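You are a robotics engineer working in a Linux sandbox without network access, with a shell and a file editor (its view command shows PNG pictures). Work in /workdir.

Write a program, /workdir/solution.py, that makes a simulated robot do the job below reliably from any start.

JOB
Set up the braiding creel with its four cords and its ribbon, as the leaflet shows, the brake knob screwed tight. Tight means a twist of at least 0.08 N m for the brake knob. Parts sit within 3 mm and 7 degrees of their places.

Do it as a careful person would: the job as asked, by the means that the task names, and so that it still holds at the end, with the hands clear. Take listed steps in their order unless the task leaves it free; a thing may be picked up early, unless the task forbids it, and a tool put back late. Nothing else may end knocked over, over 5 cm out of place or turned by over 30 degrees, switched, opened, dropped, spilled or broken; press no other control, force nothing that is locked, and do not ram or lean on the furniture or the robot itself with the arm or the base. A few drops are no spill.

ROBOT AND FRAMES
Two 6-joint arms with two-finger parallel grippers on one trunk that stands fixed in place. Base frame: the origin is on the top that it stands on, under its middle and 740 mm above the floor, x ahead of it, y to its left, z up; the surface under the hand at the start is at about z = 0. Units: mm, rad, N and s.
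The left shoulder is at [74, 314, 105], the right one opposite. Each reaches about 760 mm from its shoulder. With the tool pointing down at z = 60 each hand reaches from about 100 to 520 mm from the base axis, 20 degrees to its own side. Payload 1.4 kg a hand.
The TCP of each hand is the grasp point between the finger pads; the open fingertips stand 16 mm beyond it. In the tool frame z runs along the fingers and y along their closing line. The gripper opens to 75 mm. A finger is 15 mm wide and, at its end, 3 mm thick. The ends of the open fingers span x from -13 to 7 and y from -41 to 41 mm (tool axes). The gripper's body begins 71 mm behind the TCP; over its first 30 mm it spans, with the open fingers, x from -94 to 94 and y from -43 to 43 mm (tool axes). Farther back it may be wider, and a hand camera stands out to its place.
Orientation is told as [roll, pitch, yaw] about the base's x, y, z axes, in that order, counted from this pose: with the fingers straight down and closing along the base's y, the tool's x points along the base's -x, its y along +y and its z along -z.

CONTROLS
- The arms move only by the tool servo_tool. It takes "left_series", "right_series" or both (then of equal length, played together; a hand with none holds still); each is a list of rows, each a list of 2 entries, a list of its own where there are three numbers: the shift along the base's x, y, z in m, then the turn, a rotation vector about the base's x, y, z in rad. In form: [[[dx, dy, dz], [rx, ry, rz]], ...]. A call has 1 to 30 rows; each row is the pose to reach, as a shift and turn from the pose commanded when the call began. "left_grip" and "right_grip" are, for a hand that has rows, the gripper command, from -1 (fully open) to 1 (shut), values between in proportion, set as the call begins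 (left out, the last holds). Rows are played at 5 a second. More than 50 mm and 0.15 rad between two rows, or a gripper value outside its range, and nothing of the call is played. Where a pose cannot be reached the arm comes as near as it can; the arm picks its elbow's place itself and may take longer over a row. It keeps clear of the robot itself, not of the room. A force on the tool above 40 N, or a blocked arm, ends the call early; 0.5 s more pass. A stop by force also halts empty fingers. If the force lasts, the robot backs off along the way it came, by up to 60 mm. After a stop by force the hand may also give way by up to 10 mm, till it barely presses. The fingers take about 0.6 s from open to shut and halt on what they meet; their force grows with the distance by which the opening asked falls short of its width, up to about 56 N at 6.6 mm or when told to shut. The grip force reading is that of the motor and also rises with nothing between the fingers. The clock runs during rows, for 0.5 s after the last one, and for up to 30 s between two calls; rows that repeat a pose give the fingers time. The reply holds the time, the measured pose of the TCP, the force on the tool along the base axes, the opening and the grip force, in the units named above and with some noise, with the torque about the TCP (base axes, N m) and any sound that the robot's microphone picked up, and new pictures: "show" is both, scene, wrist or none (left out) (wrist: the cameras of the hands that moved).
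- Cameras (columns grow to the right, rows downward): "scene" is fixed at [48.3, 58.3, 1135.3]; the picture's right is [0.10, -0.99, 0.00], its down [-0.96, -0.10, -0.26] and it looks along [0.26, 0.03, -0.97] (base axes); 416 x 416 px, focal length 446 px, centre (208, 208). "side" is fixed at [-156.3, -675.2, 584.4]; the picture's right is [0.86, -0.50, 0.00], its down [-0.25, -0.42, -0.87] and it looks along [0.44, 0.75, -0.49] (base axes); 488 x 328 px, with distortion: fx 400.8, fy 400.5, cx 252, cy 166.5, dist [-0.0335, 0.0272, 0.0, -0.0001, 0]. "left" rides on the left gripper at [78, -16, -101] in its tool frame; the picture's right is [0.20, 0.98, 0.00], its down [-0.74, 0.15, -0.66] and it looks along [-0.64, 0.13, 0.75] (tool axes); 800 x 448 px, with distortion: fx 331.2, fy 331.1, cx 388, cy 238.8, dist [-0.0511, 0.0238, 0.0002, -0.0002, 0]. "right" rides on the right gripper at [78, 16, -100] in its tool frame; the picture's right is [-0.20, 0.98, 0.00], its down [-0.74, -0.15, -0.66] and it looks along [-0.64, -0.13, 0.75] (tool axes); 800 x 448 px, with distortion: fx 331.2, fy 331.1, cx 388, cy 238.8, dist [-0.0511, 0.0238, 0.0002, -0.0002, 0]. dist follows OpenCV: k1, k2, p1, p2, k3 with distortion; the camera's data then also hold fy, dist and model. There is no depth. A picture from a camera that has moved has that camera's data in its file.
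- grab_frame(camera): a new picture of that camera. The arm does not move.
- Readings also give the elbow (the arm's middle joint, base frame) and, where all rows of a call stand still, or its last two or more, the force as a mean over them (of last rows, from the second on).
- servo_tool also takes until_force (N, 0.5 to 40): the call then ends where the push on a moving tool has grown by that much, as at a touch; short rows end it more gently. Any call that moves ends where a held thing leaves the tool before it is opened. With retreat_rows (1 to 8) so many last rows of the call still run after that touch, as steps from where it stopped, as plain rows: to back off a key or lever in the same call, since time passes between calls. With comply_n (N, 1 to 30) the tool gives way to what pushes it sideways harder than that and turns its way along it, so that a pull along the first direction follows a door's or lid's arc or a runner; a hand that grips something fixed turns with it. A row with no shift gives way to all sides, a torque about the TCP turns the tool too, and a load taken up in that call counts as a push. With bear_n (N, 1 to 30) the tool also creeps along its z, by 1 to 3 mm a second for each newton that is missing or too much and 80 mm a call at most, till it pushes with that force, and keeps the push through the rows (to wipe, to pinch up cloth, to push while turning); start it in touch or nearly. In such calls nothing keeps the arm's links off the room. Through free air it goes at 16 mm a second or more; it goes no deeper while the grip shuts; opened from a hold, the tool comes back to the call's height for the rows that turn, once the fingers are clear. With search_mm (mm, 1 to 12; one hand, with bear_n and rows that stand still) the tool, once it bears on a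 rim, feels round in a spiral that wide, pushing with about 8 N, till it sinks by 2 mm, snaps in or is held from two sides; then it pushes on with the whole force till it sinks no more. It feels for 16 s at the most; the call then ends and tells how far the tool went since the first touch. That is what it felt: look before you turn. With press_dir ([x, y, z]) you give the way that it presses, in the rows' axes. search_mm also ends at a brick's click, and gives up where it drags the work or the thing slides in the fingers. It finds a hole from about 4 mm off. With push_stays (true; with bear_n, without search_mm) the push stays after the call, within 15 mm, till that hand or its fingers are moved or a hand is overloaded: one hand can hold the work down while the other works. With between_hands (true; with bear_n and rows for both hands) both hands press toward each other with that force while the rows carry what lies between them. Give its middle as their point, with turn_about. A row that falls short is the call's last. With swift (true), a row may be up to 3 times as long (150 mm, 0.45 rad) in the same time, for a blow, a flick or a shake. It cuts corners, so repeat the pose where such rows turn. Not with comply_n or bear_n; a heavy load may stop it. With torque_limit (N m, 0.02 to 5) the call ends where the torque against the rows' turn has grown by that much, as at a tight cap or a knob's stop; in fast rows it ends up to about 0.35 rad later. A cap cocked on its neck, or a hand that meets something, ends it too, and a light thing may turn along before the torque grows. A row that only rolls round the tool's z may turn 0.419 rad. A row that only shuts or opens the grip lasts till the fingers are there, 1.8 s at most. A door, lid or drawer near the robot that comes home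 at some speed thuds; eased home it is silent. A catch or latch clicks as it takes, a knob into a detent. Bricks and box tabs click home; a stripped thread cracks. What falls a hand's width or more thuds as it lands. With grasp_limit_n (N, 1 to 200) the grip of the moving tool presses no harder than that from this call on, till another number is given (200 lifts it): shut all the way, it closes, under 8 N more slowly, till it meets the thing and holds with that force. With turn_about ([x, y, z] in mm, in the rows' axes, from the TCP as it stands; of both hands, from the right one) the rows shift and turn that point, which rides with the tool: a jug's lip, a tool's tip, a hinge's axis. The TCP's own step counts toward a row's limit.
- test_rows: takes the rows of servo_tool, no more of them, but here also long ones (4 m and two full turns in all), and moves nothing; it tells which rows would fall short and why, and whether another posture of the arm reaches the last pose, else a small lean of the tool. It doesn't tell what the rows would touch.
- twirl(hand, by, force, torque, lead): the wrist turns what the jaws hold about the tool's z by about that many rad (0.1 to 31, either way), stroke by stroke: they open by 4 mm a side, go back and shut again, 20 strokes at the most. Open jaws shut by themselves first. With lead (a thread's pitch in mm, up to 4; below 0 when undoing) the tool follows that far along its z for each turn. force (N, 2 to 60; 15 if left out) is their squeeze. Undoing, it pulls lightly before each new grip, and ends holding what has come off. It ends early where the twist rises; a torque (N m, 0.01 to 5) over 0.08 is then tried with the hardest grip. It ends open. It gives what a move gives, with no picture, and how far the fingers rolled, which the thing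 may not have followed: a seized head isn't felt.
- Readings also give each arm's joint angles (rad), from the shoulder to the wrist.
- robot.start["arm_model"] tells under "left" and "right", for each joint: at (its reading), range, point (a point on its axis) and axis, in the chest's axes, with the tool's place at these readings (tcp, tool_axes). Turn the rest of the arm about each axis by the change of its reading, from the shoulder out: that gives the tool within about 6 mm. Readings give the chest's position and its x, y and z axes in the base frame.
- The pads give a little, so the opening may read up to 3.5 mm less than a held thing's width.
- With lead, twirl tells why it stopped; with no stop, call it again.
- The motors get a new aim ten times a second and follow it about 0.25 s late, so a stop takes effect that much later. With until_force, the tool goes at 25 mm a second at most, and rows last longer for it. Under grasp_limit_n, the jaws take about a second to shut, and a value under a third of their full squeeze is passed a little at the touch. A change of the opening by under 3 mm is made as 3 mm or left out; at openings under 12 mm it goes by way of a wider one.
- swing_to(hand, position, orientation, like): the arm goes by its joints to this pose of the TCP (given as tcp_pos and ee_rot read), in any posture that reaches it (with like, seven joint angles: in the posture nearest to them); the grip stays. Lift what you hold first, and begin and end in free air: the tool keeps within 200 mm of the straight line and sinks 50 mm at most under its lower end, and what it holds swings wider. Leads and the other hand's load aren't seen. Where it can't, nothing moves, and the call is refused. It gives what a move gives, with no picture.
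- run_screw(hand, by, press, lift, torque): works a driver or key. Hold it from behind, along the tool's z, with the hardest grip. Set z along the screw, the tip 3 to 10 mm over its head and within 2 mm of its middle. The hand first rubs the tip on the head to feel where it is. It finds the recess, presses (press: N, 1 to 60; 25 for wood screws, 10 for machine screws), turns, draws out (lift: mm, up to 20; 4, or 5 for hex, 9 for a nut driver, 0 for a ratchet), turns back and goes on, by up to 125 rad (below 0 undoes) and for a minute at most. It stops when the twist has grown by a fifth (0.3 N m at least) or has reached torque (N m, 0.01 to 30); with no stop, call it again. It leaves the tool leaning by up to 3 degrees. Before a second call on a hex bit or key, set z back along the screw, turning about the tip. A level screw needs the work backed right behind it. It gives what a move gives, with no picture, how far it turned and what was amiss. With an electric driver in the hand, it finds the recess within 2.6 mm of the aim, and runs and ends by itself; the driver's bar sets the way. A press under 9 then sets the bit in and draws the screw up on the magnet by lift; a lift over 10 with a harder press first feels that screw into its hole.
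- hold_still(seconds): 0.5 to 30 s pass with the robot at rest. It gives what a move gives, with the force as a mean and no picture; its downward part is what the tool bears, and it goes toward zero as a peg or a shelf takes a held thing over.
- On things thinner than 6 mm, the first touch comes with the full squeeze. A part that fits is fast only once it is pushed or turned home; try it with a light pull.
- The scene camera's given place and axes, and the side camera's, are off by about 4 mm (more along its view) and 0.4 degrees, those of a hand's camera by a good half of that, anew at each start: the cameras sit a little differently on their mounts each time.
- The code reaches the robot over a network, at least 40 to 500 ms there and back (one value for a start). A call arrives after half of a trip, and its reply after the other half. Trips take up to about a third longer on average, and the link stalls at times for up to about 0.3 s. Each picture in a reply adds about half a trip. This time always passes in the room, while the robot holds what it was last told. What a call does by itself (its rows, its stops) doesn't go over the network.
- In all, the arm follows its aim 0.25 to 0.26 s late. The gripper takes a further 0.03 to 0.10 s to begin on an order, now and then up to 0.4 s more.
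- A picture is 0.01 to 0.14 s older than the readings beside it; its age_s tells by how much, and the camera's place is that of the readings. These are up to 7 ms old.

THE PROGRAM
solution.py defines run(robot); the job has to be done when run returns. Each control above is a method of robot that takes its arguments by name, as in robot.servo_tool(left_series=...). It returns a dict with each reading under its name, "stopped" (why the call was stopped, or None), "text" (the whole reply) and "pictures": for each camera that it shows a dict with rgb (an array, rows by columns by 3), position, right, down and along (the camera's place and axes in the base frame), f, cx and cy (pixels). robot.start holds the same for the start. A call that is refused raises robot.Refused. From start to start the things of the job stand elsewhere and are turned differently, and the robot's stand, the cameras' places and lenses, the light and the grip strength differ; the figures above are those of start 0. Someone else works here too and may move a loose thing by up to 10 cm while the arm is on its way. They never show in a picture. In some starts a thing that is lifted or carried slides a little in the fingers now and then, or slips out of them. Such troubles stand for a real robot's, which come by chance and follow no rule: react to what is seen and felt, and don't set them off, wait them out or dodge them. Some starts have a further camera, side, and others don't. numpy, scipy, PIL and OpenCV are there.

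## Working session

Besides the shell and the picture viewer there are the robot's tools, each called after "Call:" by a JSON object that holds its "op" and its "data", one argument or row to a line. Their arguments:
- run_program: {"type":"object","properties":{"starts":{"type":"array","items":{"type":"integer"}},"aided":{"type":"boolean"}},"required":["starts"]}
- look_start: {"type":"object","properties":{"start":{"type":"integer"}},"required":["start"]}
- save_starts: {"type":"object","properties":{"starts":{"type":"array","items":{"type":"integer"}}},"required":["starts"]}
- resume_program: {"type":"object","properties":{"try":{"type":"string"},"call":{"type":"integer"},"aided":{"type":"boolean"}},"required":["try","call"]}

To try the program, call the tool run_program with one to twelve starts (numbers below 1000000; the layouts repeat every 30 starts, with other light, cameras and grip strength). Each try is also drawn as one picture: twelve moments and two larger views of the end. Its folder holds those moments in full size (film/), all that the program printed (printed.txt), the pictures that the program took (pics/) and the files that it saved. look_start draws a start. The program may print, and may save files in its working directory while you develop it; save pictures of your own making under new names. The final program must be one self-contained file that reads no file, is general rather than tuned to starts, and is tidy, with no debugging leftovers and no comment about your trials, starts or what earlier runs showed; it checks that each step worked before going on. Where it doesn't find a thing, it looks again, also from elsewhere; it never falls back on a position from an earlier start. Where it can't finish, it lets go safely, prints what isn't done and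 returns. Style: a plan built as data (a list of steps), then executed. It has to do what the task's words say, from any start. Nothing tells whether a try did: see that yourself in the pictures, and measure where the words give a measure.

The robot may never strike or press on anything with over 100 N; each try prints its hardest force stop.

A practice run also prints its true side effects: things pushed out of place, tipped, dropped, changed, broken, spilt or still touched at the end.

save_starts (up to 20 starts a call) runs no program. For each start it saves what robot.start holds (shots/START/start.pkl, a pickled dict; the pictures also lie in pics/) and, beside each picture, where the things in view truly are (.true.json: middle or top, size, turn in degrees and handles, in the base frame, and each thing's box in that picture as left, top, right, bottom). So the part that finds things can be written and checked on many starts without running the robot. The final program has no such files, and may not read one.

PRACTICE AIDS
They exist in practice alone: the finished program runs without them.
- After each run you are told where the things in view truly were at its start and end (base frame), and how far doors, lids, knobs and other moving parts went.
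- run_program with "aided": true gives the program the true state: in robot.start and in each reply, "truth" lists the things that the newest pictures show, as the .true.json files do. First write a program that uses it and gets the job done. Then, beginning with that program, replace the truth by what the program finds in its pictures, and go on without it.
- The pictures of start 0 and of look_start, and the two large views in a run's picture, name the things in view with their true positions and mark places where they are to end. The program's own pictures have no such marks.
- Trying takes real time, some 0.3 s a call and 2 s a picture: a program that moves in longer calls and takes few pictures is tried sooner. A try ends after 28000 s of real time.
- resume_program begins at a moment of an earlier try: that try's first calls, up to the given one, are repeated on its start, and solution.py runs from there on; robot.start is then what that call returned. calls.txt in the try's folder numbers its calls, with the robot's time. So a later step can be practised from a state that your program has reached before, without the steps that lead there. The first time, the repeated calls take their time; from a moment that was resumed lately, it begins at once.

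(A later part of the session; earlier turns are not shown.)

```bash
cd /workdir; cat src/a_head.py src/b_shapes.py src/c_models.py
```

```text
"""Sets up the braiding creel as its leaflet shows.

The arms' readings are a few degrees off, so every fine move is guided by the hand's camera:
edge models of the creel, of the parts and of the fingers are fitted to its pictures.
Lengths are in mm, angles in rad, poses are 4 x 4 matrices in the creel's frame:
its origin is on the table under the middle of the base, x runs along the base, z up.
"""
from collections import Counter
from contextlib import suppress
from copy import copy
from dataclasses import dataclass
from functools import cache
from itertools import accumulate, product

import cv2
import numpy as np
from scipy import ndimage
from scipy.spatial import ConvexHull
from scipy.spatial.transform import Rotation

X, Y, Z = np.eye(3)
TOOL_DOWN = np.diag([-1.0, 1.0, -1.0])


class Trouble(Exception):
    """A step did not work out."""


class Stop(Trouble):
    """The robot ended a move early."""


# ---------------------------------------------------------------- poses

def unit(v):
    return v / np.maximum(np.linalg.norm(v, axis=-1, keepdims=True), 1e-9)


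def cross(a, b):
    return a[..., [1, 2, 0]] * b[..., [2, 0, 1]] - a[..., [2, 0, 1]] * b[..., [1, 2, 0]]


def turn(rotvec):
    return cv2.Rodrigues(np.asarray(rotvec, float))[0]


def turn_of(R):
    return Rotation.from_matrix(R).as_rotvec()


def turn_onto(a, b):
    """The shortest turn that takes the direction a to b."""
    return turn(unit(cross(a, b)) * np.arccos(np.clip(a @ b, -1, 1)))


def pose(p=(0, 0, 0), R=np.eye(3)):
    T = np.eye(4)
    T[:3, :3], T[:3, 3] = R, p
    return T


def inverse(T):
    return pose(-T[:3, 3] @ T[:3, :3], T[:3, :3].T)


def apply(T, points):
    return np.asarray(points) @ T[:3, :3].T + T[:3, 3]


def nudged(T, twist):
    """T shifted by twist[:3] and turned about its own origin by twist[3:]."""
    return pose(T[:3, 3] + twist[:3], turn(twist[3:]) @ T[:3, :3])


def gap(T, T0):
    """The twist that nudges T0 to T."""
    return np.r_[T[:3, 3] - T0[:3, 3], turn_of(T[:3, :3] @ T0[:3, :3].T)]


def raised(T, height):
    return pose(height * Z) @ T


def stride(T, T0):
    """The size of a move in mm, a turn counting as its arc at 200 mm."""
    return np.linalg.norm(gap(T, T0) * np.repeat([1, 200], 3))


def leaning(heading, tilt):
    """A tool that points down, its fingers leant by tilt toward the heading."""
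    return turn(heading * Z) @ turn(-tilt * Y) @ TOOL_DOWN
# ---------------------------------------------------------------- shapes

def stitches(a, b):
    """Points a millimetre apart from a to b, each followed by the line's direction."""
    n = max(int(np.linalg.norm(b - a)), 1)
    return np.c_[a + np.outer((np.arange(n) + 0.5) / n, b - a), np.tile(unit(b - a), (n, 1))]


class Shape:
    """Convex solids (for hiding and clearance) and the edges that show in a picture."""

    def __init__(self, swell=-0.2):
        self.solids, self.walls, self.creases, self.swell = [], [], np.zeros((0, 6)), swell
        self.low, self.high = np.full(3, np.inf), np.full(3, -np.inf)
        self.middle, self.reach = np.zeros(3), 0.0

    def enclose(self, corners):
        self.low, self.high = np.minimum(self.low, corners.min(axis=0)), np.maximum(self.high, corners.max(axis=0))
        self.middle, self.reach = (self.low + self.high) / 2, np.linalg.norm(self.high - self.low) / 2
        return self

    def hull(self, corners):
        corners = np.array(corners, float)
        self.solids.append((np.unique(ConvexHull(corners).equations.round(5), axis=0), None))
        return self.enclose(corners)

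    def block(self, xs, ys, zs):
        return self.hull([(x, y, z) for x in xs for y in ys for z in zs])

    def line(self, *points):
        points = np.array(points, float)
        self.creases = np.vstack([self.creases, *map(stitches, points[:-1], points[1:])])
        return self

    def frame(self, xs, ys, z):
        (x0, x1), (y0, y1) = xs, ys
        return self.line((x0, y0, z), (x1, y0, z), (x1, y1, z), (x0, y1, z), (x0, y0, z))

    def ring(self, radius, z, at=(0, 0)):
        a = np.linspace(0, 2 * np.pi, int(2 * np.pi * radius), endpoint=False)
        c, s = np.cos(a), np.sin(a)
        ring = np.c_[at[0] + radius * c, at[1] + radius * s, z + 0 * a, -s, c, 0 * a]
        self.creases = np.vstack([self.creases, ring])
        return self

    def drum(self, radius, z0, z1, at=(0, 0), rims=(0, 1), wall=True):
        self.solids.append((np.array([(0, 0, 1, -z1), (0, 0, -1, z0)], float), (np.array(at), radius)))
        self.enclose(np.array([(at[0] - radius, at[1] - radius, z0), (at[0] + radius, at[1] + radius, z1)]))
        if wall:
            self.walls.append((np.array(at, float), radius, z0, z1))
        for end in rims:
            self.ring(radius, (z0, z1)[end], at)
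        return self

    def edges(self, eye, angle):
        """Points along the edges, about that angle apart as seen from the eye, and their tangents."""
        edges = [self.creases]
        for at, radius, z0, z1 in self.walls:
            dx, dy = eye[:2] - at
            half = np.arccos(min(radius / np.hypot(dx, dy), 1))
            for a in np.arctan2(dy, dx) + np.array([-half, half]):
                xy = at + radius * np.array([np.cos(a), np.sin(a)])
                edges.append(stitches(np.r_[xy, z0], np.r_[xy, z1]))
        edges = np.vstack(edges)
        share = np.minimum(1 / (angle * np.linalg.norm(edges[:, :3] - eye, axis=1)), 1)
        edges = edges[np.diff(np.floor(np.cumsum(share)), prepend=0) > 0]
        return edges[:, :3], edges[:, 3:]

    def hides(self, points, eye, swell):
        """Which points lie behind the solids, these being swollen by that much."""
        rays, hidden = unit(eye - points), np.zeros(len(points), bool)
        near = np.linalg.norm(cross(points - self.middle, rays), axis=1) < self.reach + swell + 1
        if not near.any():
            return hidden
        p, d = points[near], rays[near]
        far = np.linalg.norm(eye - p, axis=1)
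        for planes, round_ in self.solids:
            rate = d @ planes[:, :3].T + 1e-9
            t = (swell - p @ planes[:, :3].T - planes[:, 3]) / rate
            enter = np.where(rate < 0, t, 0).max(axis=1)
            leave = np.where(rate > 0, t, far[:, None]).min(axis=1)
            if round_:
                o, a = p[:, :2] - round_[0], (d[:, :2] ** 2).sum(axis=1) + 1e-9
                b = (o * d[:, :2]).sum(axis=1)
                root = np.sqrt(np.maximum(b * b - a * ((o * o).sum(axis=1) - (round_[1] + swell) ** 2), 0))
                enter, leave = np.maximum(enter, (-b - root) / a), np.minimum(leave, (root - b) / a)
            hidden[near] |= leave > enter + 0.01
        return hidden

    def distance(self, points):
        """The distance of each point from the solids (a little short near corners)."""
        least = np.full(len(points), np.inf)
        for planes, round_ in self.solids:
            out = (points @ planes[:, :3].T + planes[:, 3]).max(axis=1)
            if round_:
                side = np.linalg.norm(points[:, :2] - round_[0], axis=1) - round_[1]
                out = np.where((out > 0) & (side > 0), np.hypot(out, side), np.maximum(out, side))
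            least = np.minimum(least, out)
        return least


class Body:
    """A shape at a pose."""

    def __init__(self, shape, T):
        self.shape, self.T = shape, T

    @property
    def p(self):
        return self.T[:3, 3]

    @property
    def axis(self):
        return self.T[:3, 2]

    @property
    def middle(self):
        return apply(self.T, self.shape.middle)

    def hides(self, points, eye, swell):
        back = inverse(self.T)
        return self.shape.hides(apply(back, points), apply(back, eye), swell)

    def distance(self, points):
        return self.shape.distance(apply(inverse(self.T), points))


def clearance(points, bodies, enough=30.0):
    """The least distance from the points to the bodies, as far as it is under enough."""
    for body in bodies:
        local = apply(inverse(body.T), points)
        local = local[((local > body.shape.low - enough) & (local < body.shape.high + enough)).all(axis=1)]
        if len(local):
            enough = min(enough, body.shape.distance(local).min())
    return enough




# ---------------------------------------------------------------- the creel, its parts and the hand

BOARD_TOP, RACK_TOP, HOLDER_TOP, PLATE_TOP, RAIL_TOP = 9.0, 25.3, 22.9, 33.0, 47.0
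BOARD, BLUE = ((-160, 160), (-500, 380)), ((-156.5, 156.5), (-496.3, 376.3))
PLATE, RAIL = ((-139.6, 139.6), (-69.7, 69.7)), ((-61.3, 61.3), (-62.6, -41.4))
RACK, HOLDER = ((20.4, 131), (119.7, 220.4)), ((58.5, 81.7), (-398.7, -271.3))
RACK_HOLES = [(x, y) for x in (40, 110) for y in (140, 200)]
HOLES = [(112, -12), (66, 40), (-66, 40), (-112, -12)]
POST, SLOT = (0, 15), (0, -52)
COMB_STORE = pose((*np.mean(HOLDER, axis=1), BOARD_TOP), turn(np.pi / 2 * Z))


def board_shape():
    """The work board with the spindles' rack and the comb's holder on it."""
    shape = Shape().block(*BOARD, (-20, BOARD_TOP)).frame(*BLUE, BOARD_TOP)
    for sides, top in ((RACK, RACK_TOP), (HOLDER, HOLDER_TOP)):
        shape.block(*sides, (BOARD_TOP, top)).frame(*sides, top)
    shape.frame(*HOLDER, BOARD_TOP + 0.3)
    for at in RACK_HOLES:
        shape.ring(5.4, RACK_TOP, at)
    return shape


def base_shape():
    """The creel's base: a plate with four holes, a slotted rail and a post with a stud."""
    shape = Shape().block(*PLATE, (BOARD_TOP, PLATE_TOP)).frame(*PLATE, PLATE_TOP)
    for at in HOLES:
        shape.ring(5.3, PLATE_TOP, at)
    shape.block(*RAIL, (PLATE_TOP, RAIL_TOP)).frame(*RAIL, RAIL_TOP)
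    shape.frame((-55.2, 55.2), (SLOT[1] - 5.8, SLOT[1] + 5.8), RAIL_TOP)
    shape.drum(11.6, PLATE_TOP, 65, POST, rims=(0,)).drum(17.8, 72, 72.8, POST, rims=(1,), wall=False)
    return shape.drum(4, 73, 111.7, POST, rims=(1,))


def fixtures():
    return [Body(shape, np.eye(4)) for shape in (board_shape(), base_shape())]


def leaflet_shape():
    """The leaflet, which leans back from its foot, and the room behind it."""
    shape = Shape().hull([(x, y, z) for y in (-210, 210) for x, z in ((0, 0), (0, 5), (150, 262), (190, 0))])
    return shape.line((150, -210, 262), (0, -210, 5), (0, 210, 5), (150, 210, 262))


def comb_shape():
    faces, end = (-3.8, 3.8), 54.8
    shape = Shape().block((-end, end), faces, (0, 35)).frame((-end, end), faces, 0.2)
    for side, y in product((-1, 1), faces):
        shape.line((side * end, y, 0.2), (side * end, y, 35), (side * end, 0, 35))
    for tooth in ((7.8, 20.5), (25.5, 37.7), (43, end)):
        for xs in np.outer((-1, 1), tooth):
            shape.block(xs, faces, (35, 53.8)).frame(xs, faces, 53.8)
            for x, y in product(xs, faces):
                shape.line((x, y, 35), (x, y, 53.8))
    return shape


def turned(*drums, bore=None):
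    """A round part: each drum is its radius, its two heights, the rims that show and whether its wall does."""
    shape = Shape()
    for radius, z0, z1, rims, wall in drums:
        shape.drum(radius, z0, z1, rims=rims, wall=wall)
    return shape.ring(bore, shape.high[2]) if bore else shape


@dataclass(eq=False)
class Kind:
    name: str
    count: int
    shape: Shape
    pinches: tuple      # where it may be pinched, the best first: x, z and its width there
    tint: tuple         # lightness, red over green and green over blue, as logarithms, beside the board's
    rests: tuple        # how it may lie other than upright: its tilt in degrees and the height of its middle

    @property
    def reversible(self):
        return self in (RIBBON, DISC, BOBBIN)


RIBBON = Kind("ribbon bobbin", 1, turned((27.9, 0.3, 1, (1,), False), (25.6, 1, 17, (), True),
                                         (27.9, 17, 17.8, (1,), False), bore=4.8),
              ((0, 8, 56),), (-0.5, 1.35, 0.2), ((20, 16), (50, 27), (90, 28)))
DISC = Kind("brake disc", 1, turned((18.8, 1.1, 10.2, (0, 1), True), bore=4.8),
            ((0, 6, 38),), (-1.1, 0.15, 0.14), ((20, 11), (50, 18), (90, 19)))
KNOB = Kind("brake knob", 1, turned((10.8, 0.2, 7, (0,), True), (15.7, 7, 19, (0,), True),
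                                    (13.9, 19, 20.7, (1,), False)),
            ((0, 13, 32),), (-0.1, 0.3, 1.0), ((25, 14), (55, 15), (90, 16), (155, 15), (180, 10.5)))
SPINDLE = Kind("spindle", 4, turned((4.9, 1.5, 16, (0,), True), (11.9, 16, 25.6, (0, 1), True),
                                    (4.9, 25.6, 82.4, (0,), True), (3.9, 82.4, 83.6, (1,), False)),
               ((0, 62, 10), (0, 46, 10), (0, 20, 24), (0, 3, 10)), (0.15, 0.28, 0.45), ((63, 23), (98, 10)))
BOBBIN = Kind("cord bobbin", 4, turned((22, 0.1, 3.3, (0, 1), False), (21.2, 3.3, 45.6, (), True),
                                       (22, 45.6, 49.4, (0, 1), False), bore=6.2),
              ((0, 33, 44),), (0.15, 0.22, 0.35), ((20, 30), (90, 22)))
COMB = Kind("comb", 1, comb_shape(), ((-31, 28, 8), (0, 28, 8)), (0.15, 0.18, 0.25), ())
KINDS = (COMB, RIBBON, KNOB, DISC, BOBBIN, SPINDLE)


class Part(Body):
    def __init__(self, kind, T):
        super().__init__(kind.shape, T)
        self.kind, self.seat, self.flat = kind, None, True


PINCH = np.array([-2.0, 0, 8])      # the middle of the fingertips' pads in the tool frame
FINGER = np.array([(15, -9, 2.5), (-12, -26, 7.5), (-42, -50, 20), (-62, -94, 26), (-72, -94, 26)])  # z, back, thick
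MOUNTS = {side: pose((78.2, -16.2 * sign, -101.3), Rotation.from_matrix(
    [[0.203 * sign, -0.739, -0.643], [0.979, 0.153 * sign, 0.133 * sign], [0, -0.657, 0.754]]).as_matrix())
    for side, sign in (("left", 1), ("right", -1))}


@cache
def hand_shape(width):
    """The fingers at that opening and the gripper's body, in the tool frame."""
    shape = Shape(swell=2.5).block((-94, 6), (-50, 50), (-85, -60))
    for side in (-1, 1):
        for ends in zip(FINGER, FINGER[1:]):
            shape.hull([(x, side * (width / 2 + y), z)
                        for z, back, thick in ends for x in (back, 6.5) for y in (0, thick)])
    return shape


@cache
def hand_points(width):
    """Points all over the fingers, the gripper's body, its motor and its camera."""
    points = []
    for z in np.arange(15, -62, -6.0):
        back, thick = (np.interp(-z, -FINGER[:, 0], FINGER[:, column]) for column in (1, 2))
        points += [(x, side * (width / 2 + y), z) for x in np.linspace(back, 7, int(3 - back / 10))
                   for y in (0, thick) for side in (-1, 1)]
    points += product(np.linspace(-94, 7, 9), np.linspace(-50, 50, 9), [-60])
    points += product((-94, -44, 7), (-50, 0, 50), [-90])
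    points += product((-78, -44, -10), (-32, 0, 32), (-130, -170, -210))
    points += product((70, 86, 102), (-36, -18, 0, 18, 36), (-88, -125))
    points += product((25, 40, 55), (-16, 0, 16), [-115])
    return np.array(points, float)


def finger_edges(width):
    shape = Shape()
    for side in (-1, 1):
        for line in ([(6.4, 2.4, 14.1), (7.9, 5.4, -9.2)], [(7.9, 5.4, -12.2), (8.7, 20.2, -50)],
                     [(6.4, 2.4, 14.1), (6.4, 0, 14.1), (-5.5, 0, 14.4), (-25.5, 0, -12), (-40.3, 0, -35)]):
            shape.line(*[(x, side * (width / 2 + y), z) for x, y, z in line])
    return shape
```

```bash
cd /workdir; cat src/d_view.py src/e_search.py
```

```text
# ---------------------------------------------------------------- pictures and edge fitting

def blurred(image, sigma):
    return cv2.GaussianBlur(image, (0, 0), sigma)


def sample(image, uv):
    """Bilinear lookup of an array of pixel positions."""
    flat = np.asarray(uv, np.float32).reshape(-1, 2)
    padded = np.pad(flat, ((0, 512 - len(flat) % 512), (0, 0))).reshape(-1, 512, 2)
    got = cv2.remap(image, padded, None, cv2.INTER_LINEAR, borderMode=cv2.BORDER_CONSTANT)
    return got.reshape(-1, *image.shape[2:])[:len(flat)].reshape(*uv.shape[:-1], *image.shape[2:])


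class View:
    """A picture with its camera's pose T, and the hand that rides with that camera."""

    def __init__(self, picture):
        axes = np.array([picture["right"], picture["down"], picture["along"]]).T
        self.T = pose(picture["position"], Rotation.from_matrix(axes).as_matrix())
        self.focal = np.array([picture["f"], picture.get("fy", picture["f"])])
        self.centre = np.array([picture["cx"], picture["cy"]]) - 0.5
        self.dist = np.array(picture.get("dist", np.zeros(5)), float)
        self.size = np.array(picture["rgb"].shape[1::-1])
        self.riders, self.placed = [], False
        self.rgb = rgb = blurred(picture["rgb"].astype(np.float32), 0.8)
        r, g, b = cv2.split(rgb)
        colours = cv2.merge([(r + g + b) / 3, r - b, g - (r + b) / 2])
        self.slopes = np.dstack([cv2.Sobel(colours, -1, *d, scale=1 / 8) for d in ((1, 0), (0, 1))])
        self.slopes /= blurred(rgb.max(axis=2), 4)[..., None] + 25
        r, g, b = cv2.split(np.log(rgb + 10))
        self.tints = cv2.merge([(r + g + b) / 3, r - g, g - b])

    @property
    def p(self):
        return self.T[:3, 3]

    def project(self, points):
        v = (points - self.p) @ self.T[:3, :3]
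        xy = np.clip(v[..., :2] / np.maximum(v[..., 2:], 1), -3, 3)
        x, y = xy[..., :1], xy[..., 1:]
        k1, k2, p1, p2, k3 = self.dist
        r2 = x * x + y * y
        bent = xy * (1 + r2 * (k1 + r2 * (k2 + r2 * k3)) + 2 * p1 * y + 2 * p2 * x) + r2 * [p2, p1]
        return bent * self.focal + self.centre

    def rays(self, uv):
        """The directions of these pixels in the camera's frame."""
        xy = cv2.undistortPoints(((uv - self.centre) / self.focal)[:, None], np.eye(3), self.dist)[:, 0]
        return unit(np.c_[xy, np.ones(len(xy))])

    def inside(self, uv, border=3):
        return ((uv > border) & (uv < self.size - 1 - border)).all(axis=-1)

    def sees(self, points, others, own=None):
        """Which points are in the picture and behind none of the bodies, nor behind the hand."""
        seen = self.inside(self.project(points))
        covers = [(b, -0.2 if b is own else b.shape.swell) for b in others]
        covers += [(Body(shape, self.T @ T), shape.swell) for shape, T in self.riders]
        for body, swell in covers:
            if seen.any():
                seen[seen] = ~body.hides(points[seen], self.p, swell)
        return seen

    def outline(self, body, others=(), pixels=4.0):
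        """The body's visible edge points, their pixels and the edges' normals in the picture."""
        points, tangents = body.shape.edges(apply(inverse(body.T), self.p), pixels / self.focal[0])
        points, tangents = apply(body.T, points), tangents @ body.T[:3, :3].T
        seen = self.sees(points, [body] + [b for b in others if b is not body], body)
        points, uv = points[seen], self.project(points[seen])
        along = unit(self.project(points + 0.2 * tangents[seen]) - uv)
        return points, uv, along[:, ::-1] * [1, -1]

    def strength(self, uv, normals):
        """How strongly the colour changes across the normals rather than along the edges."""
        g = sample(self.slopes, uv)
        nx, ny = normals[..., :1], normals[..., 1:]
        across = np.linalg.norm(g[..., :3] * nx + g[..., 3:] * ny, axis=-1)
        along = np.linalg.norm(g[..., :3] * ny - g[..., 3:] * nx, axis=-1)
        return np.maximum(across - 0.7 * along, 0)

    def crossings(self, uv, normals, span):
        """The edges met within span pixels along each normal: their offsets and weights."""
        steps = np.arange(-span, span + 0.1, 0.5)
        s = self.strength(uv[:, None] + steps[:, None] * normals[:, None], normals[:, None])
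        left, mid, right = s[:, :-2], s[:, 1:-1], s[:, 2:]
        offsets = steps[1:-1] + 0.25 * (right - left) / np.maximum(2 * mid - left - right, 1e-6)
        weights = np.where((mid > left) & (mid >= right), mid ** 2 / (mid ** 2 + 0.03 ** 2), 0)
        weights *= np.sqrt(mid / (mid.max(axis=1, keepdims=True) + 1e-6))
        best = np.argsort(-weights, axis=1)[:, :5]
        return np.take_along_axis(offsets, best, 1), np.take_along_axis(weights, best, 1)

    def support(self, bodies, others):
        """How many of the bodies' visible edge points the picture bears out, and how many there are."""
        borne = count = 0
        for body in bodies:
            _, uv, normals = self.outline(body, others)
            if len(uv):
                offsets, weights = self.crossings(uv, normals, 3)
                borne, count = borne + (weights * (np.abs(offsets) < 1.5)).max(axis=1).sum(), count + len(uv)
        return np.array([borne, count])

    def share(self, body, others):
        """The share of a body's visible edges that the picture bears out."""
        borne, count = self.support([body], others)
        return borne / (count + 5)


def firmness(mm, rad):
    """The information matrix of a pose that is known to these standard deviations."""
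    return np.diag(1 / np.r_[np.broadcast_to(mm, 3), np.broadcast_to(rad, 3)] ** 2)


def fit(pairs, free, others=(), blurs=(6, 3, 1.5, 0.8), guesses=()):
    """Moves the free views and bodies until the edges of each (view, body) pair lie on the picture's.

    free maps each of them to the firmness of its present pose; guesses may pair some of them
    with another pose to search from. Returns their covariances.
    """
    slot = {m: slice(6 * i, 6 * i + 6) for i, m in enumerate(free)}
    start = {m: m.T for m in free}
    prior = np.zeros((6 * len(free),) * 2)
    for m in free:
        prior[slot[m], slot[m]] = free[m]
    for m, T in guesses:
        m.T = T
    normal = prior
    for blur in blurs:
        rows, offsets, weights = [], [], []
        for view, body in pairs:
            points, uv, normals = view.outline(body, others)
            if len(points) == 0:
                continue
            pull = np.stack([((view.project(points + 0.1 * e) - uv) * normals).sum(axis=1) / 0.1
                             for e in (X, Y, Z)], axis=1)
            row = np.zeros((len(points), len(prior)))
            for m, sign in ((body, 1), (view, -1)):
                if m in free:
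                    row[:, slot[m]] = sign * np.c_[pull, cross(points - m.p, pull)]
            found = view.crossings(uv, normals, np.ceil(2.5 * blur + 1))
            rows.append(row), offsets.append(found[0]), weights.append(found[1])
        if not rows:
            break
        rows, offsets, weights = np.vstack(rows), np.vstack(offsets), np.vstack(weights)
        moved = np.concatenate([gap(m.T, start[m]) for m in free])
        step = np.zeros(len(prior))
        for _ in range(8):
            like = weights * np.exp(-0.5 * ((offsets - (rows @ step)[:, None]) / blur) ** 2)
            like /= (like.sum(axis=1, keepdims=True) + 0.15) * (blur + 0.4) ** 2
            normal = prior + rows.T @ (rows * like.sum(axis=1)[:, None])
            step = np.linalg.solve(normal, rows.T @ (like * offsets).sum(axis=1) - prior @ moved)
        for m in free:
            m.T = nudged(m.T, step[slot[m]])
    spread = np.linalg.inv(normal)
    return {m: spread[slot[m], slot[m]] for m in free}




def match_board(view, spread, seed=0):
    """The camera pose, within that covariance of the view's, that best explains the board's blue."""
    eye, cell, origin = view.p, 4.0, (100, 165)
    face = np.zeros((300, 200), np.float32)

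    def paint(xs, ys, heights, value):
        corners = np.array([(x, y, z) for x in xs for y in ys for z in heights], float)
        flat = eye[:2] + (corners - eye)[:, :2] * ((BOARD_TOP - eye[2]) / (corners[:, 2:] - eye[2]))
        cv2.fillConvexPoly(face, cv2.convexHull((flat / cell + origin).round().astype(np.int32)), value)

    paint(*BLUE, [BOARD_TOP], 1)
    paint(*PLATE, [BOARD_TOP, PLATE_TOP], 0)
    paint(*RACK, [BOARD_TOP, RACK_TOP], 0)
    step = view.size[0] // 80
    uv = np.mgrid[4:view.size[0] - 4:step, 4:view.size[1] - 4:step].reshape(2, -1).T.astype(float)
    rays = view.rays(uv)
    clear = view.sees(apply(view.T, 160 * rays), [])
    rays = rays[clear].astype(np.float32)
    blue = -sample(cv2.blur(view.tints, (step, step)), uv[clear])[:, 1:].sum(axis=1)
    blue = np.tanh((blue - np.mean(np.percentile(blue, (25, 93)))) / 0.2)
    root, rng = np.linalg.cholesky(spread), np.random.default_rng(seed)
    mean, scatter = np.zeros(6), 2 * np.eye(6)
    for blur in np.geomspace(8, 1.2, 18):
        pattern = blurred(face, blur) - blurred(face, 8 + 2 * blur)
        draws = rng.multivariate_normal(mean, scatter, 200)
        cameras = np.array([nudged(view.T, root @ d) for d in draws], np.float32)
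        ways, eyes = rays @ cameras[:, :3, :3].transpose(0, 2, 1), cameras[:, None, :3, 3]
        hits = eyes[..., :2] + ways[..., :2] * (BOARD_TOP - eyes[..., 2:]) / np.minimum(ways[..., 2:], -1e-3)
        expected = sample(pattern, hits / cell + origin)
        scores = (expected * blue).sum(axis=1) / (np.linalg.norm(expected, axis=1) + 1)
        best = draws[np.argsort(0.002 * scores.max() * (draws ** 2).sum(axis=1) - scores)[:25]]
        scatter = 0.3 * scatter + 0.7 * (best - mean).T @ (best - mean) / len(best)
        mean = best.mean(axis=0)
    return nudged(view.T, root @ mean)
# ---------------------------------------------------------------- searching pictures for parts

TABLE = ((-230, 240), (-570, 500))
RESTING = firmness((5, 5, 0.2), (0.002, 0.002, 0.05))


def ground(xy):
    """The height of what a loose part would rest on at these places."""
    height = np.zeros(len(xy))
    for sides, top in ((BOARD, BOARD_TOP), (RACK, RACK_TOP), (PLATE, PLATE_TOP)):
        low, high = np.transpose(sides)
        height[((xy > low) & (xy < high)).all(axis=1)] = top
    return height


def flipped(kind, T):
    """The pose with the part's ends exchanged."""
    return T @ pose(2 * kind.shape.middle, turn(np.pi * X))


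def apart(kind, T, other):
    """How far apart the ends of a part are at two poses."""
    ends = kind.shape.middle + np.outer((-0.5, 0.5), (X if kind is COMB else Z) * (kind.shape.high - kind.shape.low))
    a, b = apply(T, ends), apply(other, ends)
    return min(np.abs(a - b).max(), np.abs(a - b[::-1]).max() if kind.reversible or kind is COMB else np.inf)


def lying(kind, xy, azimuth):
    """The pose of a round part on its side, its thickest place over xy."""
    way, radius = np.array([np.cos(azimuth), np.sin(azimuth)]), kind.shape.high[0]
    under, under_tip = ground(np.array([xy, xy + 57 * way]))
    thickest, slope = (25, (under + radius - under_tip - 4.9) / 57.5) if kind is SPINDLE else (kind.shape.middle[2], 0)
    return pose((*xy, under + radius), turn(azimuth * Z) @ turn((np.pi / 2 + slope) * Y)) @ pose(-thickest * Z)


def resting_poses(part):
    """The poses near the part's own in which it stands or lies flat on something."""
    kind, xy = part.kind, part.middle[:2]
    if abs(part.axis[2]) < 0.6 and kind is not COMB:
        xy = apply(part.T, 25 * Z)[:2] if kind is SPINDLE else xy
        poses = [lying(kind, xy, np.arctan2(part.axis[1], part.axis[0]))]
        if kind is SPINDLE:
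            return poses
    else:
        poses = []
    heights = {ground(xy[None])[0]} | {z for z in (0, BOARD_TOP) if abs(part.p[2] - z) < 4}
    poses += [pose((*xy, z), turn(np.arctan2(part.T[1, 0], part.T[0, 0]) * Z)) for z in heights]
    return poses + [flipped(KNOB, T) for T in poses if kind is KNOB]


@cache
def templates(kind):
    """For each 10 degrees from its axis, points and tangents of the edges that show of a part, about its middle."""
    shape, found = kind.shape, []
    for angle in np.radians(np.arange(0, 181, 10)):
        eye = shape.middle + 350 * np.array([0.001, np.sin(angle), np.cos(angle)])
        points, tangents = shape.edges(eye, 0.002)
        length = np.linalg.norm(cross(tangents, unit(eye - points)), axis=1)
        length *= ~shape.hides(points, eye, -0.2) & ((kind is not COMB) | (points[:, 2] > 34))
        picks = np.searchsorted(np.cumsum(length), (np.arange(40) + 0.5) / 40 * length.sum())
        found.append(np.vstack([points[picks] - shape.middle, tangents[picks]]))
    return np.array(found, np.float32)


def core(kind):
    """Points well inside a part, about its middle."""
    if kind is SPINDLE:
        return np.outer((-25, -10, 10, 25), Z)
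    if kind is COMB:
        return np.outer((-49, -14, 14, 49), X) + 10 * Z
    return 0.6 * kind.shape.high[0] * np.array([X, Y, -X, -Y])


class Search:
    """Rates many poses of a part at once by those edges and colours that nothing known explains."""

    def __init__(self, views, known):
        self.views, self.known, self.grain, self.open = views, [], {}, {}
        for view in views:
            gx, gy = view.slopes[..., :3], view.slopes[..., 3:]
            grain = np.dstack([(gx * gx - gy * gy).sum(axis=2), 2 * (gx * gy).sum(axis=2)])
            self.grain[view] = grain / (blurred((view.slopes ** 2).sum(axis=2), 2.5)[..., None] + 0.015 ** 2)
            uv = np.mgrid[2:view.size[0]:4, 2:view.size[1]:4].T.astype(float)
            clear = view.sees(apply(view.T, 160 * view.rays(uv.reshape(-1, 2))), []).reshape(uv.shape[:2])
            self.open[view] = cv2.resize(clear.astype(np.float32), tuple(view.size))
        for body in known:
            self.explain(body)

    def explain(self, body):
        self.known.append(body)
        for view, mask in self.open.items():
            uv = view.outline(body, self.known, 1.5)[1].round().astype(np.int32)
            for spot in uv.tolist():
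                cv2.circle(mask, spot, 2, 0, -1)
            if isinstance(body, Part) and len(uv) > 2:
                cv2.fillConvexPoly(mask, cv2.convexHull(uv), 0)

    def layers(self, kind, blur):
        """For each view an image of how well the colours suit the kind and one of the edges, each with its mask."""
        tint, layers = np.array(kind.tint, np.float32), []
        spread = np.r_[0.7, 0.09 + 0.15 * tint[1:]].astype(np.float32)
        for view, mask in self.open.items():
            like = np.exp(-0.5 * (((view.tints - tint) / spread) ** 2).sum(axis=2))
            edges = blurred(self.grain[view] * mask[..., None], blur) * (0.3 + 0.3 * blur)
            layers.append((view, np.dstack([like * mask, mask]), np.dstack([edges, mask])))
        return layers

    @staticmethod
    def rate(kind, layers, middles, frames):
        """A mark from 0 to about 1 for each place of the part's middle; a frame's rows are the part's axes."""
        total, weight = np.zeros(len(middles)), np.full(len(middles), 0.5)
        for view, likeness, edges in layers:
            centre = view.project(middles)
            seen = np.flatnonzero(view.inside(centre))
            way, R = view.p - middles[seen], frames[seen]
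            R[:, 0] = unit(R[:, 0] * (way * R[:, 1]).sum(axis=1)[:, None] if kind is COMB else cross(way, R[:, 2]))
            R[:, 1] = cross(R[:, 2], R[:, 0])
            angles = np.degrees(np.arccos(np.clip((unit(way) * R[:, 2]).sum(axis=1), -1, 1)))
            centre = centre[seen, None].astype(np.float32)
            to_pixels = (view.project(middles[seen, None] + R) - centre).astype(np.float32)
            colour = sample(likeness, centre + core(kind) @ to_pixels).sum(axis=1)
            marks = templates(kind)[(angles / 10).round().astype(int)] @ to_pixels
            got, u, v = sample(edges, centre + marks[:, :40]), marks[:, 40:, 0], marks[:, 40:, 1]
            agreement = (got[..., 0] * (v * v - u * u) - got[..., 1] * 2 * u * v) / (u * u + v * v + 1e-6)
            worth = np.minimum(view.focal[0] / np.linalg.norm(way, axis=1), 1) ** 2
            total[seen] += worth * agreement.mean(axis=1) * (colour[:, 0] + 0.05) / (colour[:, 1] + 0.15)
            weight[seen] += worth * got[..., 2].mean(axis=1)
        return total / weight

    def scan(self, kind, area):
        """The best few of a grid of resting poses, as middles and frames."""
        xy = np.mgrid[slice(*area[0], 5.0), slice(*area[1], 5.0)].reshape(2, -1).T
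        layers, found, kept = self.layers(kind, 2.5), [], []
        for tilt, height in ((0, kind.shape.middle[2]), *kind.rests):
            places = np.c_[xy, ground(xy) + height]
            if kind is SPINDLE and tilt == 0:
                places = np.vstack([places, np.c_[RACK_HOLES + HOLES, [52] * 4 + [59] * 4]])
            sums = sum(sample(blurred(likeness, 1.5), view.project(places)) for view, likeness, _ in layers)
            places = places[sums[:, 0] > 0.3 * sums[:, 1] + 0.1]
            step = 15 if kind is COMB else 360 if tilt % 180 == 0 else 15 if kind is SPINDLE else 45
            for azimuth in np.radians(np.arange(0, 180 if kind is COMB else 360, step)):
                R = (turn(azimuth * Z) @ turn(np.radians(tilt) * X)).T
                marks = self.rate(kind, layers, places, np.tile(R, (len(places), 1, 1)))
                found += [(marks[i], places[i], R) for i in np.argsort(-marks)[:200]]
        for _, place, R in sorted(found, key=lambda f: -f[0]):
            if len(kept) < 60 and all(np.linalg.norm(place - p) + 15 * np.linalg.norm(R - Q) > 14 for p, Q in kept):
                kept.append((place, R))
        return kept

    def candidates(self, kind, area):
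        """The likeliest poses of such a part within the area, the best first."""
        kept, rng = self.scan(kind, area), np.random.default_rng(0)
        if not kept:
            return []
        middles, frames = map(np.array, zip(*kept))
        for blur in (2.5, 1.2):
            layers = self.layers(kind, blur)
            for size in blur * np.geomspace(1.2, 0.4, 5):
                steps = np.vstack([np.zeros(6), size * rng.normal(size=(29, 6))])
                places = middles + steps[:, None, :3]
                turns = frames @ Rotation.from_rotvec(steps[:, 3:] / kind.shape.reach).as_matrix()[:, None]
                marks = self.rate(kind, layers, places.reshape(-1, 3), turns.reshape(-1, 3, 3)).reshape(30, -1)
                marks -= places[..., 2] < np.abs(turns[..., 2, 2]) * kind.shape.middle[2]
                best = marks.argmax(axis=0), np.arange(len(middles))
                middles, frames, marks = places[best], turns[best], marks[best]
        return [pose(middles[i], frames[i].T) @ pose(-kind.shape.middle) for i in np.argsort(-marks) if marks[i] > 0.06]

    def credit(self, part):
        """The share of the part's edges that the views bear out; none where it would be inside something."""
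        borne, count = sum(view.support([part], self.known) for view in self.views)
        return borne / (count + 20) * (clearance(apply(part.T, core(part.kind) + part.shape.middle), self.known) > 1)

    def fitted(self, kind, T, firm):
        part = Part(kind, T)
        fit([(view, part) for view in self.views], {part: firm}, self.known, (3, 2, 1.2, 0.8))
        return part

    def sunk(self, part):
        """How far the part would reach into the table or into something known."""
        points = apply(part.T, part.shape.creases[::3, :3])
        return -min(clearance(points, self.known, 0), points[:, 2].min())

    def settled(self, kind, T):
        """The part near T: resting flat, unless another pose fits clearly better."""
        free = self.fitted(kind, T, firmness(4, 0.15))
        options = [free] + [self.fitted(kind, T, RESTING) for T in resting_poses(free)]
        doubts = [0.08 + 0.15 * (free.axis[2] > 0.975) + 0.03 * max(self.sunk(free) - 3, 0)] + [0] * len(options)
        part = options[np.argmax([self.credit(p) - d - 0.05 * (p.axis[2] < 0.9) for p, d in zip(options, doubts)])]
        part.flat = part is not free
        if part.axis[2] < -0.1 and kind.reversible:
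            part.T = flipped(kind, part.T)
        return part

    def leads(self, kind, count, area=TABLE, likely=()):
        """That many finds that may be such a part, and those at the likely poses, the best first."""
        leads = [self.fitted(kind, T, firmness((1, 1, 3), 0.01)) for T in likely]
        tried = [lead.T for lead in leads if self.credit(lead) > 0.55]
        for T in self.candidates(kind, area):
            if len(tried) < count and all(apart(kind, T, other) > 15 for other in tried):
                tried.append(T)
                leads.append(self.settled(kind, T))
        return sorted(leads, key=self.credit, reverse=True)
```

```bash
cd /workdir; cat src/f_arm.py src/g_bench.py
```

```text
# ---------------------------------------------------------------- arms

JOINTS = [0, 1, 3, 4, 5, 6]     # the six of the seven listed joints that move
OFFSET, FLEX, PLAY, STAND, TIP, STRAY = (slice(i, i + 6) for i in range(0, 36, 6))
STRAY_SIZE = np.repeat([0.7, 0.002], 3)
FIRST_SPREAD = np.diag(np.r_[[0.045] * 6, [0.015] * 6, [0.0015] * 6, 18, 12, 6, [0.015] * 3,
                             [2] * 3, [0.005] * 3, STRAY_SIZE] ** 2)
FRICTION = np.array([[4, 3, 12, 9, 11, 13], [0, 11, 0, 14, 8, 0]]) / 1000       # plain, and for each unit of lever
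DROOP = np.array([[0, 3, -3, 0, 0, 0], [0, -5, 0, -16, -21, -25]]) / 1000


def shifted(lever):
    """Maps a twist about one point to the same twist about a point that far from it."""
    M = np.eye(6)
    M[:3, 3:] = cross(np.eye(3), lever).T
    return M


class Linkage:
    """An arm's geometry, with a Kalman filter over the ways in which its readings are off."""

    def __init__(self, start, side, stand):
        """stand is the pose of the robot's base frame."""
        model, chest = start["arm_model"][side], stand @ pose(start["chest position"])
        self.zero, self.range = np.array(model["at"])[JOINTS], np.array(model["range"])[JOINTS]
        self.axes = unit(np.array(model["axis"])[JOINTS]) @ chest[:3, :3].T
        self.pivots = apply(chest, model["point"])[JOINTS]
        self.flange = chest @ pose(model["tcp"], Rotation.from_matrix(np.transpose(model["tool_axes"])).as_matrix())
        self.stand = stand
        self.screws = np.zeros((6, 4, 4))
        self.screws[:, :3, :3] = cross(np.eye(3), self.axes[:, None])
        self.screws[:, :3, 3] = cross(self.pivots, self.axes)
        self.errors = np.zeros(36)
        self.errors[PLAY] = -0.001
        self.spread = FIRST_SPREAD.copy()

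    def chain(self, q):
        """The nominal tool pose at these joint angles, its Jacobian and the joints' places."""
        a = (q - self.zero)[:, None, None]
        frames = np.array(list(accumulate(
            np.eye(4) + np.sin(a) * self.screws + (1 - np.cos(a)) * self.screws @ self.screws, np.matmul)))
        T = frames[-1] @ self.flange
        axes = (frames[:, :3, :3] @ self.axes[..., None])[..., 0]
        pivots = (frames[:, :3, :3] @ self.pivots[..., None])[..., 0] + frames[:, :3, 3]
        return T, np.hstack([cross(axes, T[:3, 3] - pivots), axes]).T, pivots

    def angles(self, T, q):
        """The joint angles near q for a nominal tool pose, or None."""
        scale = np.repeat([1, 200], 3)
        for _ in range(25):
            now, jacobian, _ = self.chain(q)
            miss, jacobian = gap(T, now) * scale, jacobian * scale[:, None]
            if np.abs(miss).max() < 0.01:
                return q
            step = np.linalg.solve(jacobian.T @ jacobian + 4 * np.eye(6), jacobian.T @ miss)
            q = q + step * min(1, 0.5 / np.abs(step).max())
        return None

    def heading(self, p):
        """The direction from the shoulder to a point."""
        return np.arctan2(p[1] - self.pivots[0, 1], p[0] - self.pivots[0, 0])

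    def levers(self, q):
        return -self.chain(q)[1][2] / 300

    def bias(self, q, lean):
        """How far the links lie from the motors' readings, having last moved the way of lean."""
        return self.errors[OFFSET] + self.errors[FLEX] * self.levers(q) + self.errors[PLAY] * lean

    def ends(self):
        """The errors of the shoulder's place and of the tool's on the wrist."""
        shoulder = pose(self.pivots[1])
        return nudged(shoulder, self.errors[STAND]) @ inverse(shoulder), nudged(np.eye(4), self.errors[TIP])

    def tool_at(self, q):
        """The true tool pose at these true joint angles."""
        stand, tip = self.ends()
        return nudged(stand @ self.chain(q)[0] @ tip, self.errors[STRAY])

    def solve(self, T, q=None, margin=0.04):
        """The true joint angles for a true tool pose, or None where it is out of reach."""
        stand, tip = self.ends()
        if q is None:
            swing = self.heading(T[:3, 3]) - self.heading(self.pivots[3])
            roll = (np.arctan2(-T[0, 1], T[1, 1]) - self.heading(T[:3, 3]) + np.pi) % (2 * np.pi) - np.pi
            q = np.array([self.zero[0] + swing * self.axes[0, 2], 0.4, 1.3, 1.1, np.pi / 2, roll])
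        q = self.angles(inverse(stand) @ nudged(T, -self.errors[STRAY]) @ inverse(tip), q)
        return q if q is not None and self.leeway(q) > margin else None

    def posture(self, heading, shoulder, elbow, roll):
        """Joint angles with the wrist bent far down; the heading counts outward from straight ahead."""
        q = np.array([-heading, shoulder, elbow, 1.47, np.pi / 2, roll])
        return q + self.bias(q, 0) * (0, 0, 0, 1, 0, 0)

    def leeway(self, q):
        """How far the nearest joint is from its limit."""
        read = q - self.bias(q, 0)
        return min((read - self.range[:, 0]).min(), (self.range[:, 1] - read).min())

    def sensitivity(self, q, lean, point):
        """How the errors shift and turn a point that rides with the tool."""
        T, jacobian, _ = self.chain(q)
        return shifted(point - T[:3, 3]) @ np.hstack([
            jacobian, jacobian * self.levers(q), jacobian * lean, shifted(T[:3, 3] - self.pivots[1]),
            np.kron(np.eye(2), T[:3, :3]), np.eye(6)])

    def travelled(self, distance):
        """The error that the model leaves unexplained changes along the way."""
        keep = np.ones(36)
        keep[STRAY] = np.exp(-distance / 150)
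        self.errors *= keep
        self.spread *= np.outer(keep, keep)
        self.spread[STRAY, STRAY] += np.diag((1 - keep[STRAY] ** 2) * STRAY_SIZE ** 2)

    def learn(self, H, expected, twist, left):
        """Takes in that a pose of covariance expected was found off by twist, with covariance left."""
        gain = self.spread @ H.T @ np.linalg.inv(expected)
        self.errors += gain @ twist
        self.spread -= gain @ (expected - left) @ gain.T


class Arm(Linkage):
    """Moves an arm along true joint angles, leading each joint by what its friction holds back."""

    def __init__(self, robot, side, stand):
        super().__init__(robot.start, side, stand)
        self.robot, self.side = robot, side
        self.lean = np.zeros(6)
        self.trim = np.zeros((2, 6))
        self.held, self.grasp, self.stopped = None, np.eye(4), True
        self.take(robot.start)
        self.aim = self.read
        self.mount = self.find_mount(View(robot.start["pictures"][side]))

    def find_mount(self, view):
        """The camera's pose on the hand, from where the fingers show in its picture."""
        view.T, fingers = MOUNTS[self.side], Body(finger_edges(self.width), np.eye(4))
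        fit([(view, fingers)], {view: firmness(2.5, 0.004)}, blurs=(8, 5, 3, 2, 1))
        return view.T

    def take(self, reply):
        self.reply, self.width = reply, reply[self.side + "_width"]
        R = Rotation.from_euler("xyz", reply[self.side + "_ee_rot"]).as_matrix() @ TOOL_DOWN
        rough = np.array(reply[self.side + "_joint angles"])[JOINTS]
        self.read = self.angles(self.stand @ pose(reply[self.side + "_tcp_pos"], R), rough)
        return reply

    @property
    def q(self):
        return self.read + self.bias(self.read + self.bias(self.read, self.lean), self.lean)

    @property
    def tool(self):
        return self.tool_at(self.q)

    def told(self, aim):
        """The tool pose that the robot is told for these aims of its motors."""
        return inverse(self.stand) @ self.chain(aim)[0]

    def settle_aim(self):
        """Tells the robot its present pose outright, since rows count from what it was last told."""
        aim = self.read + self.lag(self.q, np.zeros(6))
        T = self.told(aim)
        rpy = Rotation.from_matrix(T[:3, :3] @ TOOL_DOWN).as_euler("xyz")
        self.take(self.robot.swing_to(hand=self.side, position=T[:3, 3].tolist(), orientation=rpy.tolist(),
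                                      like=list(self.reply[self.side + "_joint angles"])))
        self.aim, self.stopped = aim, False

    def send(self, aims, width=None, **options):
        """Plays the motors' aims as rows."""
        steps = [self.aim]
        for aim in aims:
            size = np.linalg.norm(gap(self.told(aim), self.told(steps[-1])).reshape(2, 3), axis=1)
            steps += list(np.linspace(steps[-1], aim, int(max(size / (45, 0.13))) + 2)[1:])
        poses = [self.told(aim) for aim in steps]
        if width is not None:
            options[self.side + "_grip"] = 1 - width / 37.5
        for first in range(0, len(poses) - 1, 30):
            twists = [gap(T, poses[first]) for T in poses[first + 1:first + 31]]
            options[self.side + "_series"] = [[(t[:3] / 1000).tolist(), t[3:].tolist()] for t in twists]
            if self.take(self.robot.servo_tool(**options))["stopped"]:
                self.aim, self.stopped = self.read, True
                raise Stop(f"the {self.side} arm was stopped: {self.reply['stopped']}")
        self.aim = steps[-1]

    def lag(self, q, push):
        """How far each motor's aim has to lead it when pushed that way (-1, 0 or 1)."""
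        levers = self.levers(q)
        return (DROOP[0] + DROOP[1] * levers + push * (FRICTION[0] + FRICTION[1] * np.abs(levers))
                + (self.trim[0] * (1 - push) + self.trim[1] * (1 + push)) / 2)

    def follow(self, path, free=True, press=0, **options):
        """Goes through these joint angles, aiming lower by press; in free air it also learns the joints' lag."""
        before, aims = self.tool, []
        last, run = self.q, np.zeros(6)
        for q in path:
            step = np.where(np.abs(q - last) > 0.001, q - last, 0)
            run, last = np.where(run * step < 0, 0, run) + step, last + step
            self.lean = np.where(run, np.sign(run), self.lean)
            aims.append(q - self.bias(q, self.lean) + self.lag(q, np.sign(run)))
            if press:
                aims[-1] -= np.linalg.solve(self.chain(q)[1], press * np.eye(6)[2])
        self.send(aims + aims[-1:], **options)
        surprise = self.aim - self.read - self.lag(last, np.sign(run))
        for j in np.flatnonzero(free * np.abs(run) > 0.002):
            self.trim[int(run[j] > 0), j] += 0.4 * np.clip(surprise[j], -0.008, 0.008)
        self.travelled(stride(self.tool, before))

    def reachable(self, poses):
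        """Joint angles for these tool poses in turn, as far as they are in reach."""
        path = [self.q]
        for T in poses:
            if (q := self.solve(T, path[-1], margin=0.02)) is None:
                break
            path.append(q)
        return path[1:]

    def line(self, goal, step):
        """Tool poses along the straight way to the goal."""
        start = self.tool
        shares = np.linspace(0, 1, int(stride(goal, start) / step) + 2)[1:]
        return [nudged(start, share * gap(goal, start)) for share in shares]

    def trace(self, poses, least=1.0, **options):
        """Takes the tool through these poses, of which at least that share has to be in reach."""
        path = self.reachable(poses)
        if len(path) < least * len(poses):
            raise Trouble(f"the {self.side} arm cannot reach there")
        self.follow(path, **options)

    def go(self, goal, step=30, **options):
        self.trace(self.line(goal, step), **options)

    def grip(self, width, **options):
        """Opens or shuts the fingers, the arm at rest."""
        self.send([self.aim] * 5, width=width, **options)

    def picture(self):
        """A new view of the hand's camera, posed as the filter expects it."""
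        self.send([self.aim], show="wrist")
        view = View(self.reply["pictures"][self.side])
        view.T = self.tool @ self.mount
        view.riders = [(hand_shape(round(self.width)), inverse(self.mount))]
        return view
# ---------------------------------------------------------------- what is where

BLUE_SPOTS = np.array(list(product(range(-145, 150, 20), range(-490, 370, 20), [BOARD_TOP])))
CLOSE = (6, 4, 2.5, 1.5, 1, 0.7)


class Bench:
    """The fixtures, the leaflet and the parts as last seen."""

    def __init__(self, picture):
        """Finds the robot's own stand from a fixed camera's picture of the board."""
        self.fixtures, self.parts, self.blues, self.setbacks = fixtures(), [], {}, Counter()
        self.leaflet = Body(leaflet_shape(), pose((BOARD[0][1] + 15, np.mean(BOARD[1]), 0)))
        view = View(picture)
        given, options = view.T, []
        for seed in range(4):
            view.T = pose((-350, -130, 0)) @ given
            spread = np.linalg.inv(firmness((70, 70, 1), (0.001, 0.001, 0.1)))
            T = match_board(view, spread, seed) @ inverse(given)
            stand = pose(T[:3, 3] * (1, 1, 0), turn(turn_of(T[:3, :3]) * Z))
            self.scene = stand @ given
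            options.append((self.overview(picture).support(self.fixtures, self.fixtures)[0], stand, self.scene))
        _, self.stand, self.scene = max(options, key=lambda option: option[0])

    @property
    def bodies(self):
        return [*self.fixtures, self.leaflet, *self.parts]

    def loose(self, kind=None):
        return [part for part in self.parts if not part.seat and kind in (None, part.kind)]

    def empty(self, seats):
        return [seat for seat in seats if all(part.seat is not seat for part in self.parts)]

    def balance(self, view, camera):
        """Counts the view's tints from the board's blue."""
        spots = BLUE_SPOTS[view.sees(BLUE_SPOTS, self.bodies)]
        if view.placed and len(spots) > 150:
            self.blues[camera] = np.median(sample(view.tints, view.project(spots)), axis=0)
        view.tints -= self.blues.get(camera, 0)

    def overview(self, picture):
        """The fixed camera's view, fitted to the board and the base."""
        view = View(picture)
        view.T, view.placed = self.scene, True
        fit([(view, b) for b in self.fixtures], {view: firmness((6, 6, 5), 0.007)}, self.bodies, (4, 3, 2, 1, 0.7))
        self.scene = view.T
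        self.balance(view, "scene")
        return view

    def look(self, arm):
        """Takes a picture with the hand's camera and learns from it where the hand truly is."""
        view = arm.picture()
        start, H = view.T, arm.sensitivity(arm.q, arm.lean, view.p)
        marks, options = self.fixtures + [p for p in self.parts if p.seat and p.kind is SPINDLE], []
        if arm.held:
            arm.held.T = arm.tool @ arm.grasp
        for seed, more in enumerate((0, 0, 0.002, 0.02, 0.02, 0.2, 0.2)):
            view.T, spread = start, arm.spread + more * FIRST_SPREAD
            expected = H @ spread @ H.T + np.linalg.inv(firmness(0.25, 0.0008))
            doubt = view.focal[0] * np.sqrt(np.diag(expected) @ np.repeat([200.0 ** -2, 1], 3) / 3)
            guesses = [(view, match_board(view, expected, seed))] if doubt > 8 else []
            blurs = np.geomspace(np.clip(1.5 * doubt, 2, 6) + 2 * (seed > 0), 0.7, 6)
            left = fit([(view, b) for b in marks], {view: np.linalg.inv(expected)}, self.bodies, blurs, guesses)[view]
            borne, count = view.support(marks, self.bodies)
            options.append((borne - 0.5 * count - 60 * (doubt > 8) - 30 * (more > 0), view.T, spread, expected, left))
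            if borne > 0.72 * count or count < 120:
                break
        merit, view.T, spread, expected, left = max(options, key=lambda option: option[0])
        if merit > 0:
            arm.spread, view.placed = spread, True
            arm.learn(H, expected, gap(view.T, start), left)
        else:
            view.T = start
        self.balance(view, arm.side)
        if arm.held:
            arm.held.T = view.T @ inverse(arm.mount) @ arm.grasp
        return view

    def locate(self, part, view, firm, blurs=CLOSE, guesses=()):
        """Fits a part to the view; returns the share of its edges that are borne out."""
        fit([(view, part)], {part: firm}, self.bodies, blurs, guesses)
        return view.share(part, self.bodies)

    def find_leaflet(self, views):
        options = []
        for y in np.arange(-200, 60, 25):
            leaflet = Body(self.leaflet.shape, pose((BOARD[0][1] + 28, y, 0)))
            fit([(view, leaflet) for view in views], {leaflet: firmness((15, 15, 0.5), (0.002, 0.002, 0.04))},
                self.fixtures, (12, 8, 5, 3, 1.5))
            options.append((sum(view.support([leaflet], self.fixtures)[0] for view in views), leaflet))
        self.leaflet = max(options, key=lambda option: option[0])[1]

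    def room(self, points, but=None):
        """How far the points are from what is fast and from what could be knocked over."""
        fast = self.fixtures + [p for p in self.parts if p.seat and p is not but]
        loose = [p for p in self.loose() if p is not but] + [self.leaflet]
        return min(clearance(points, fast), points[:, 2].min()), clearance(points, loose)
```

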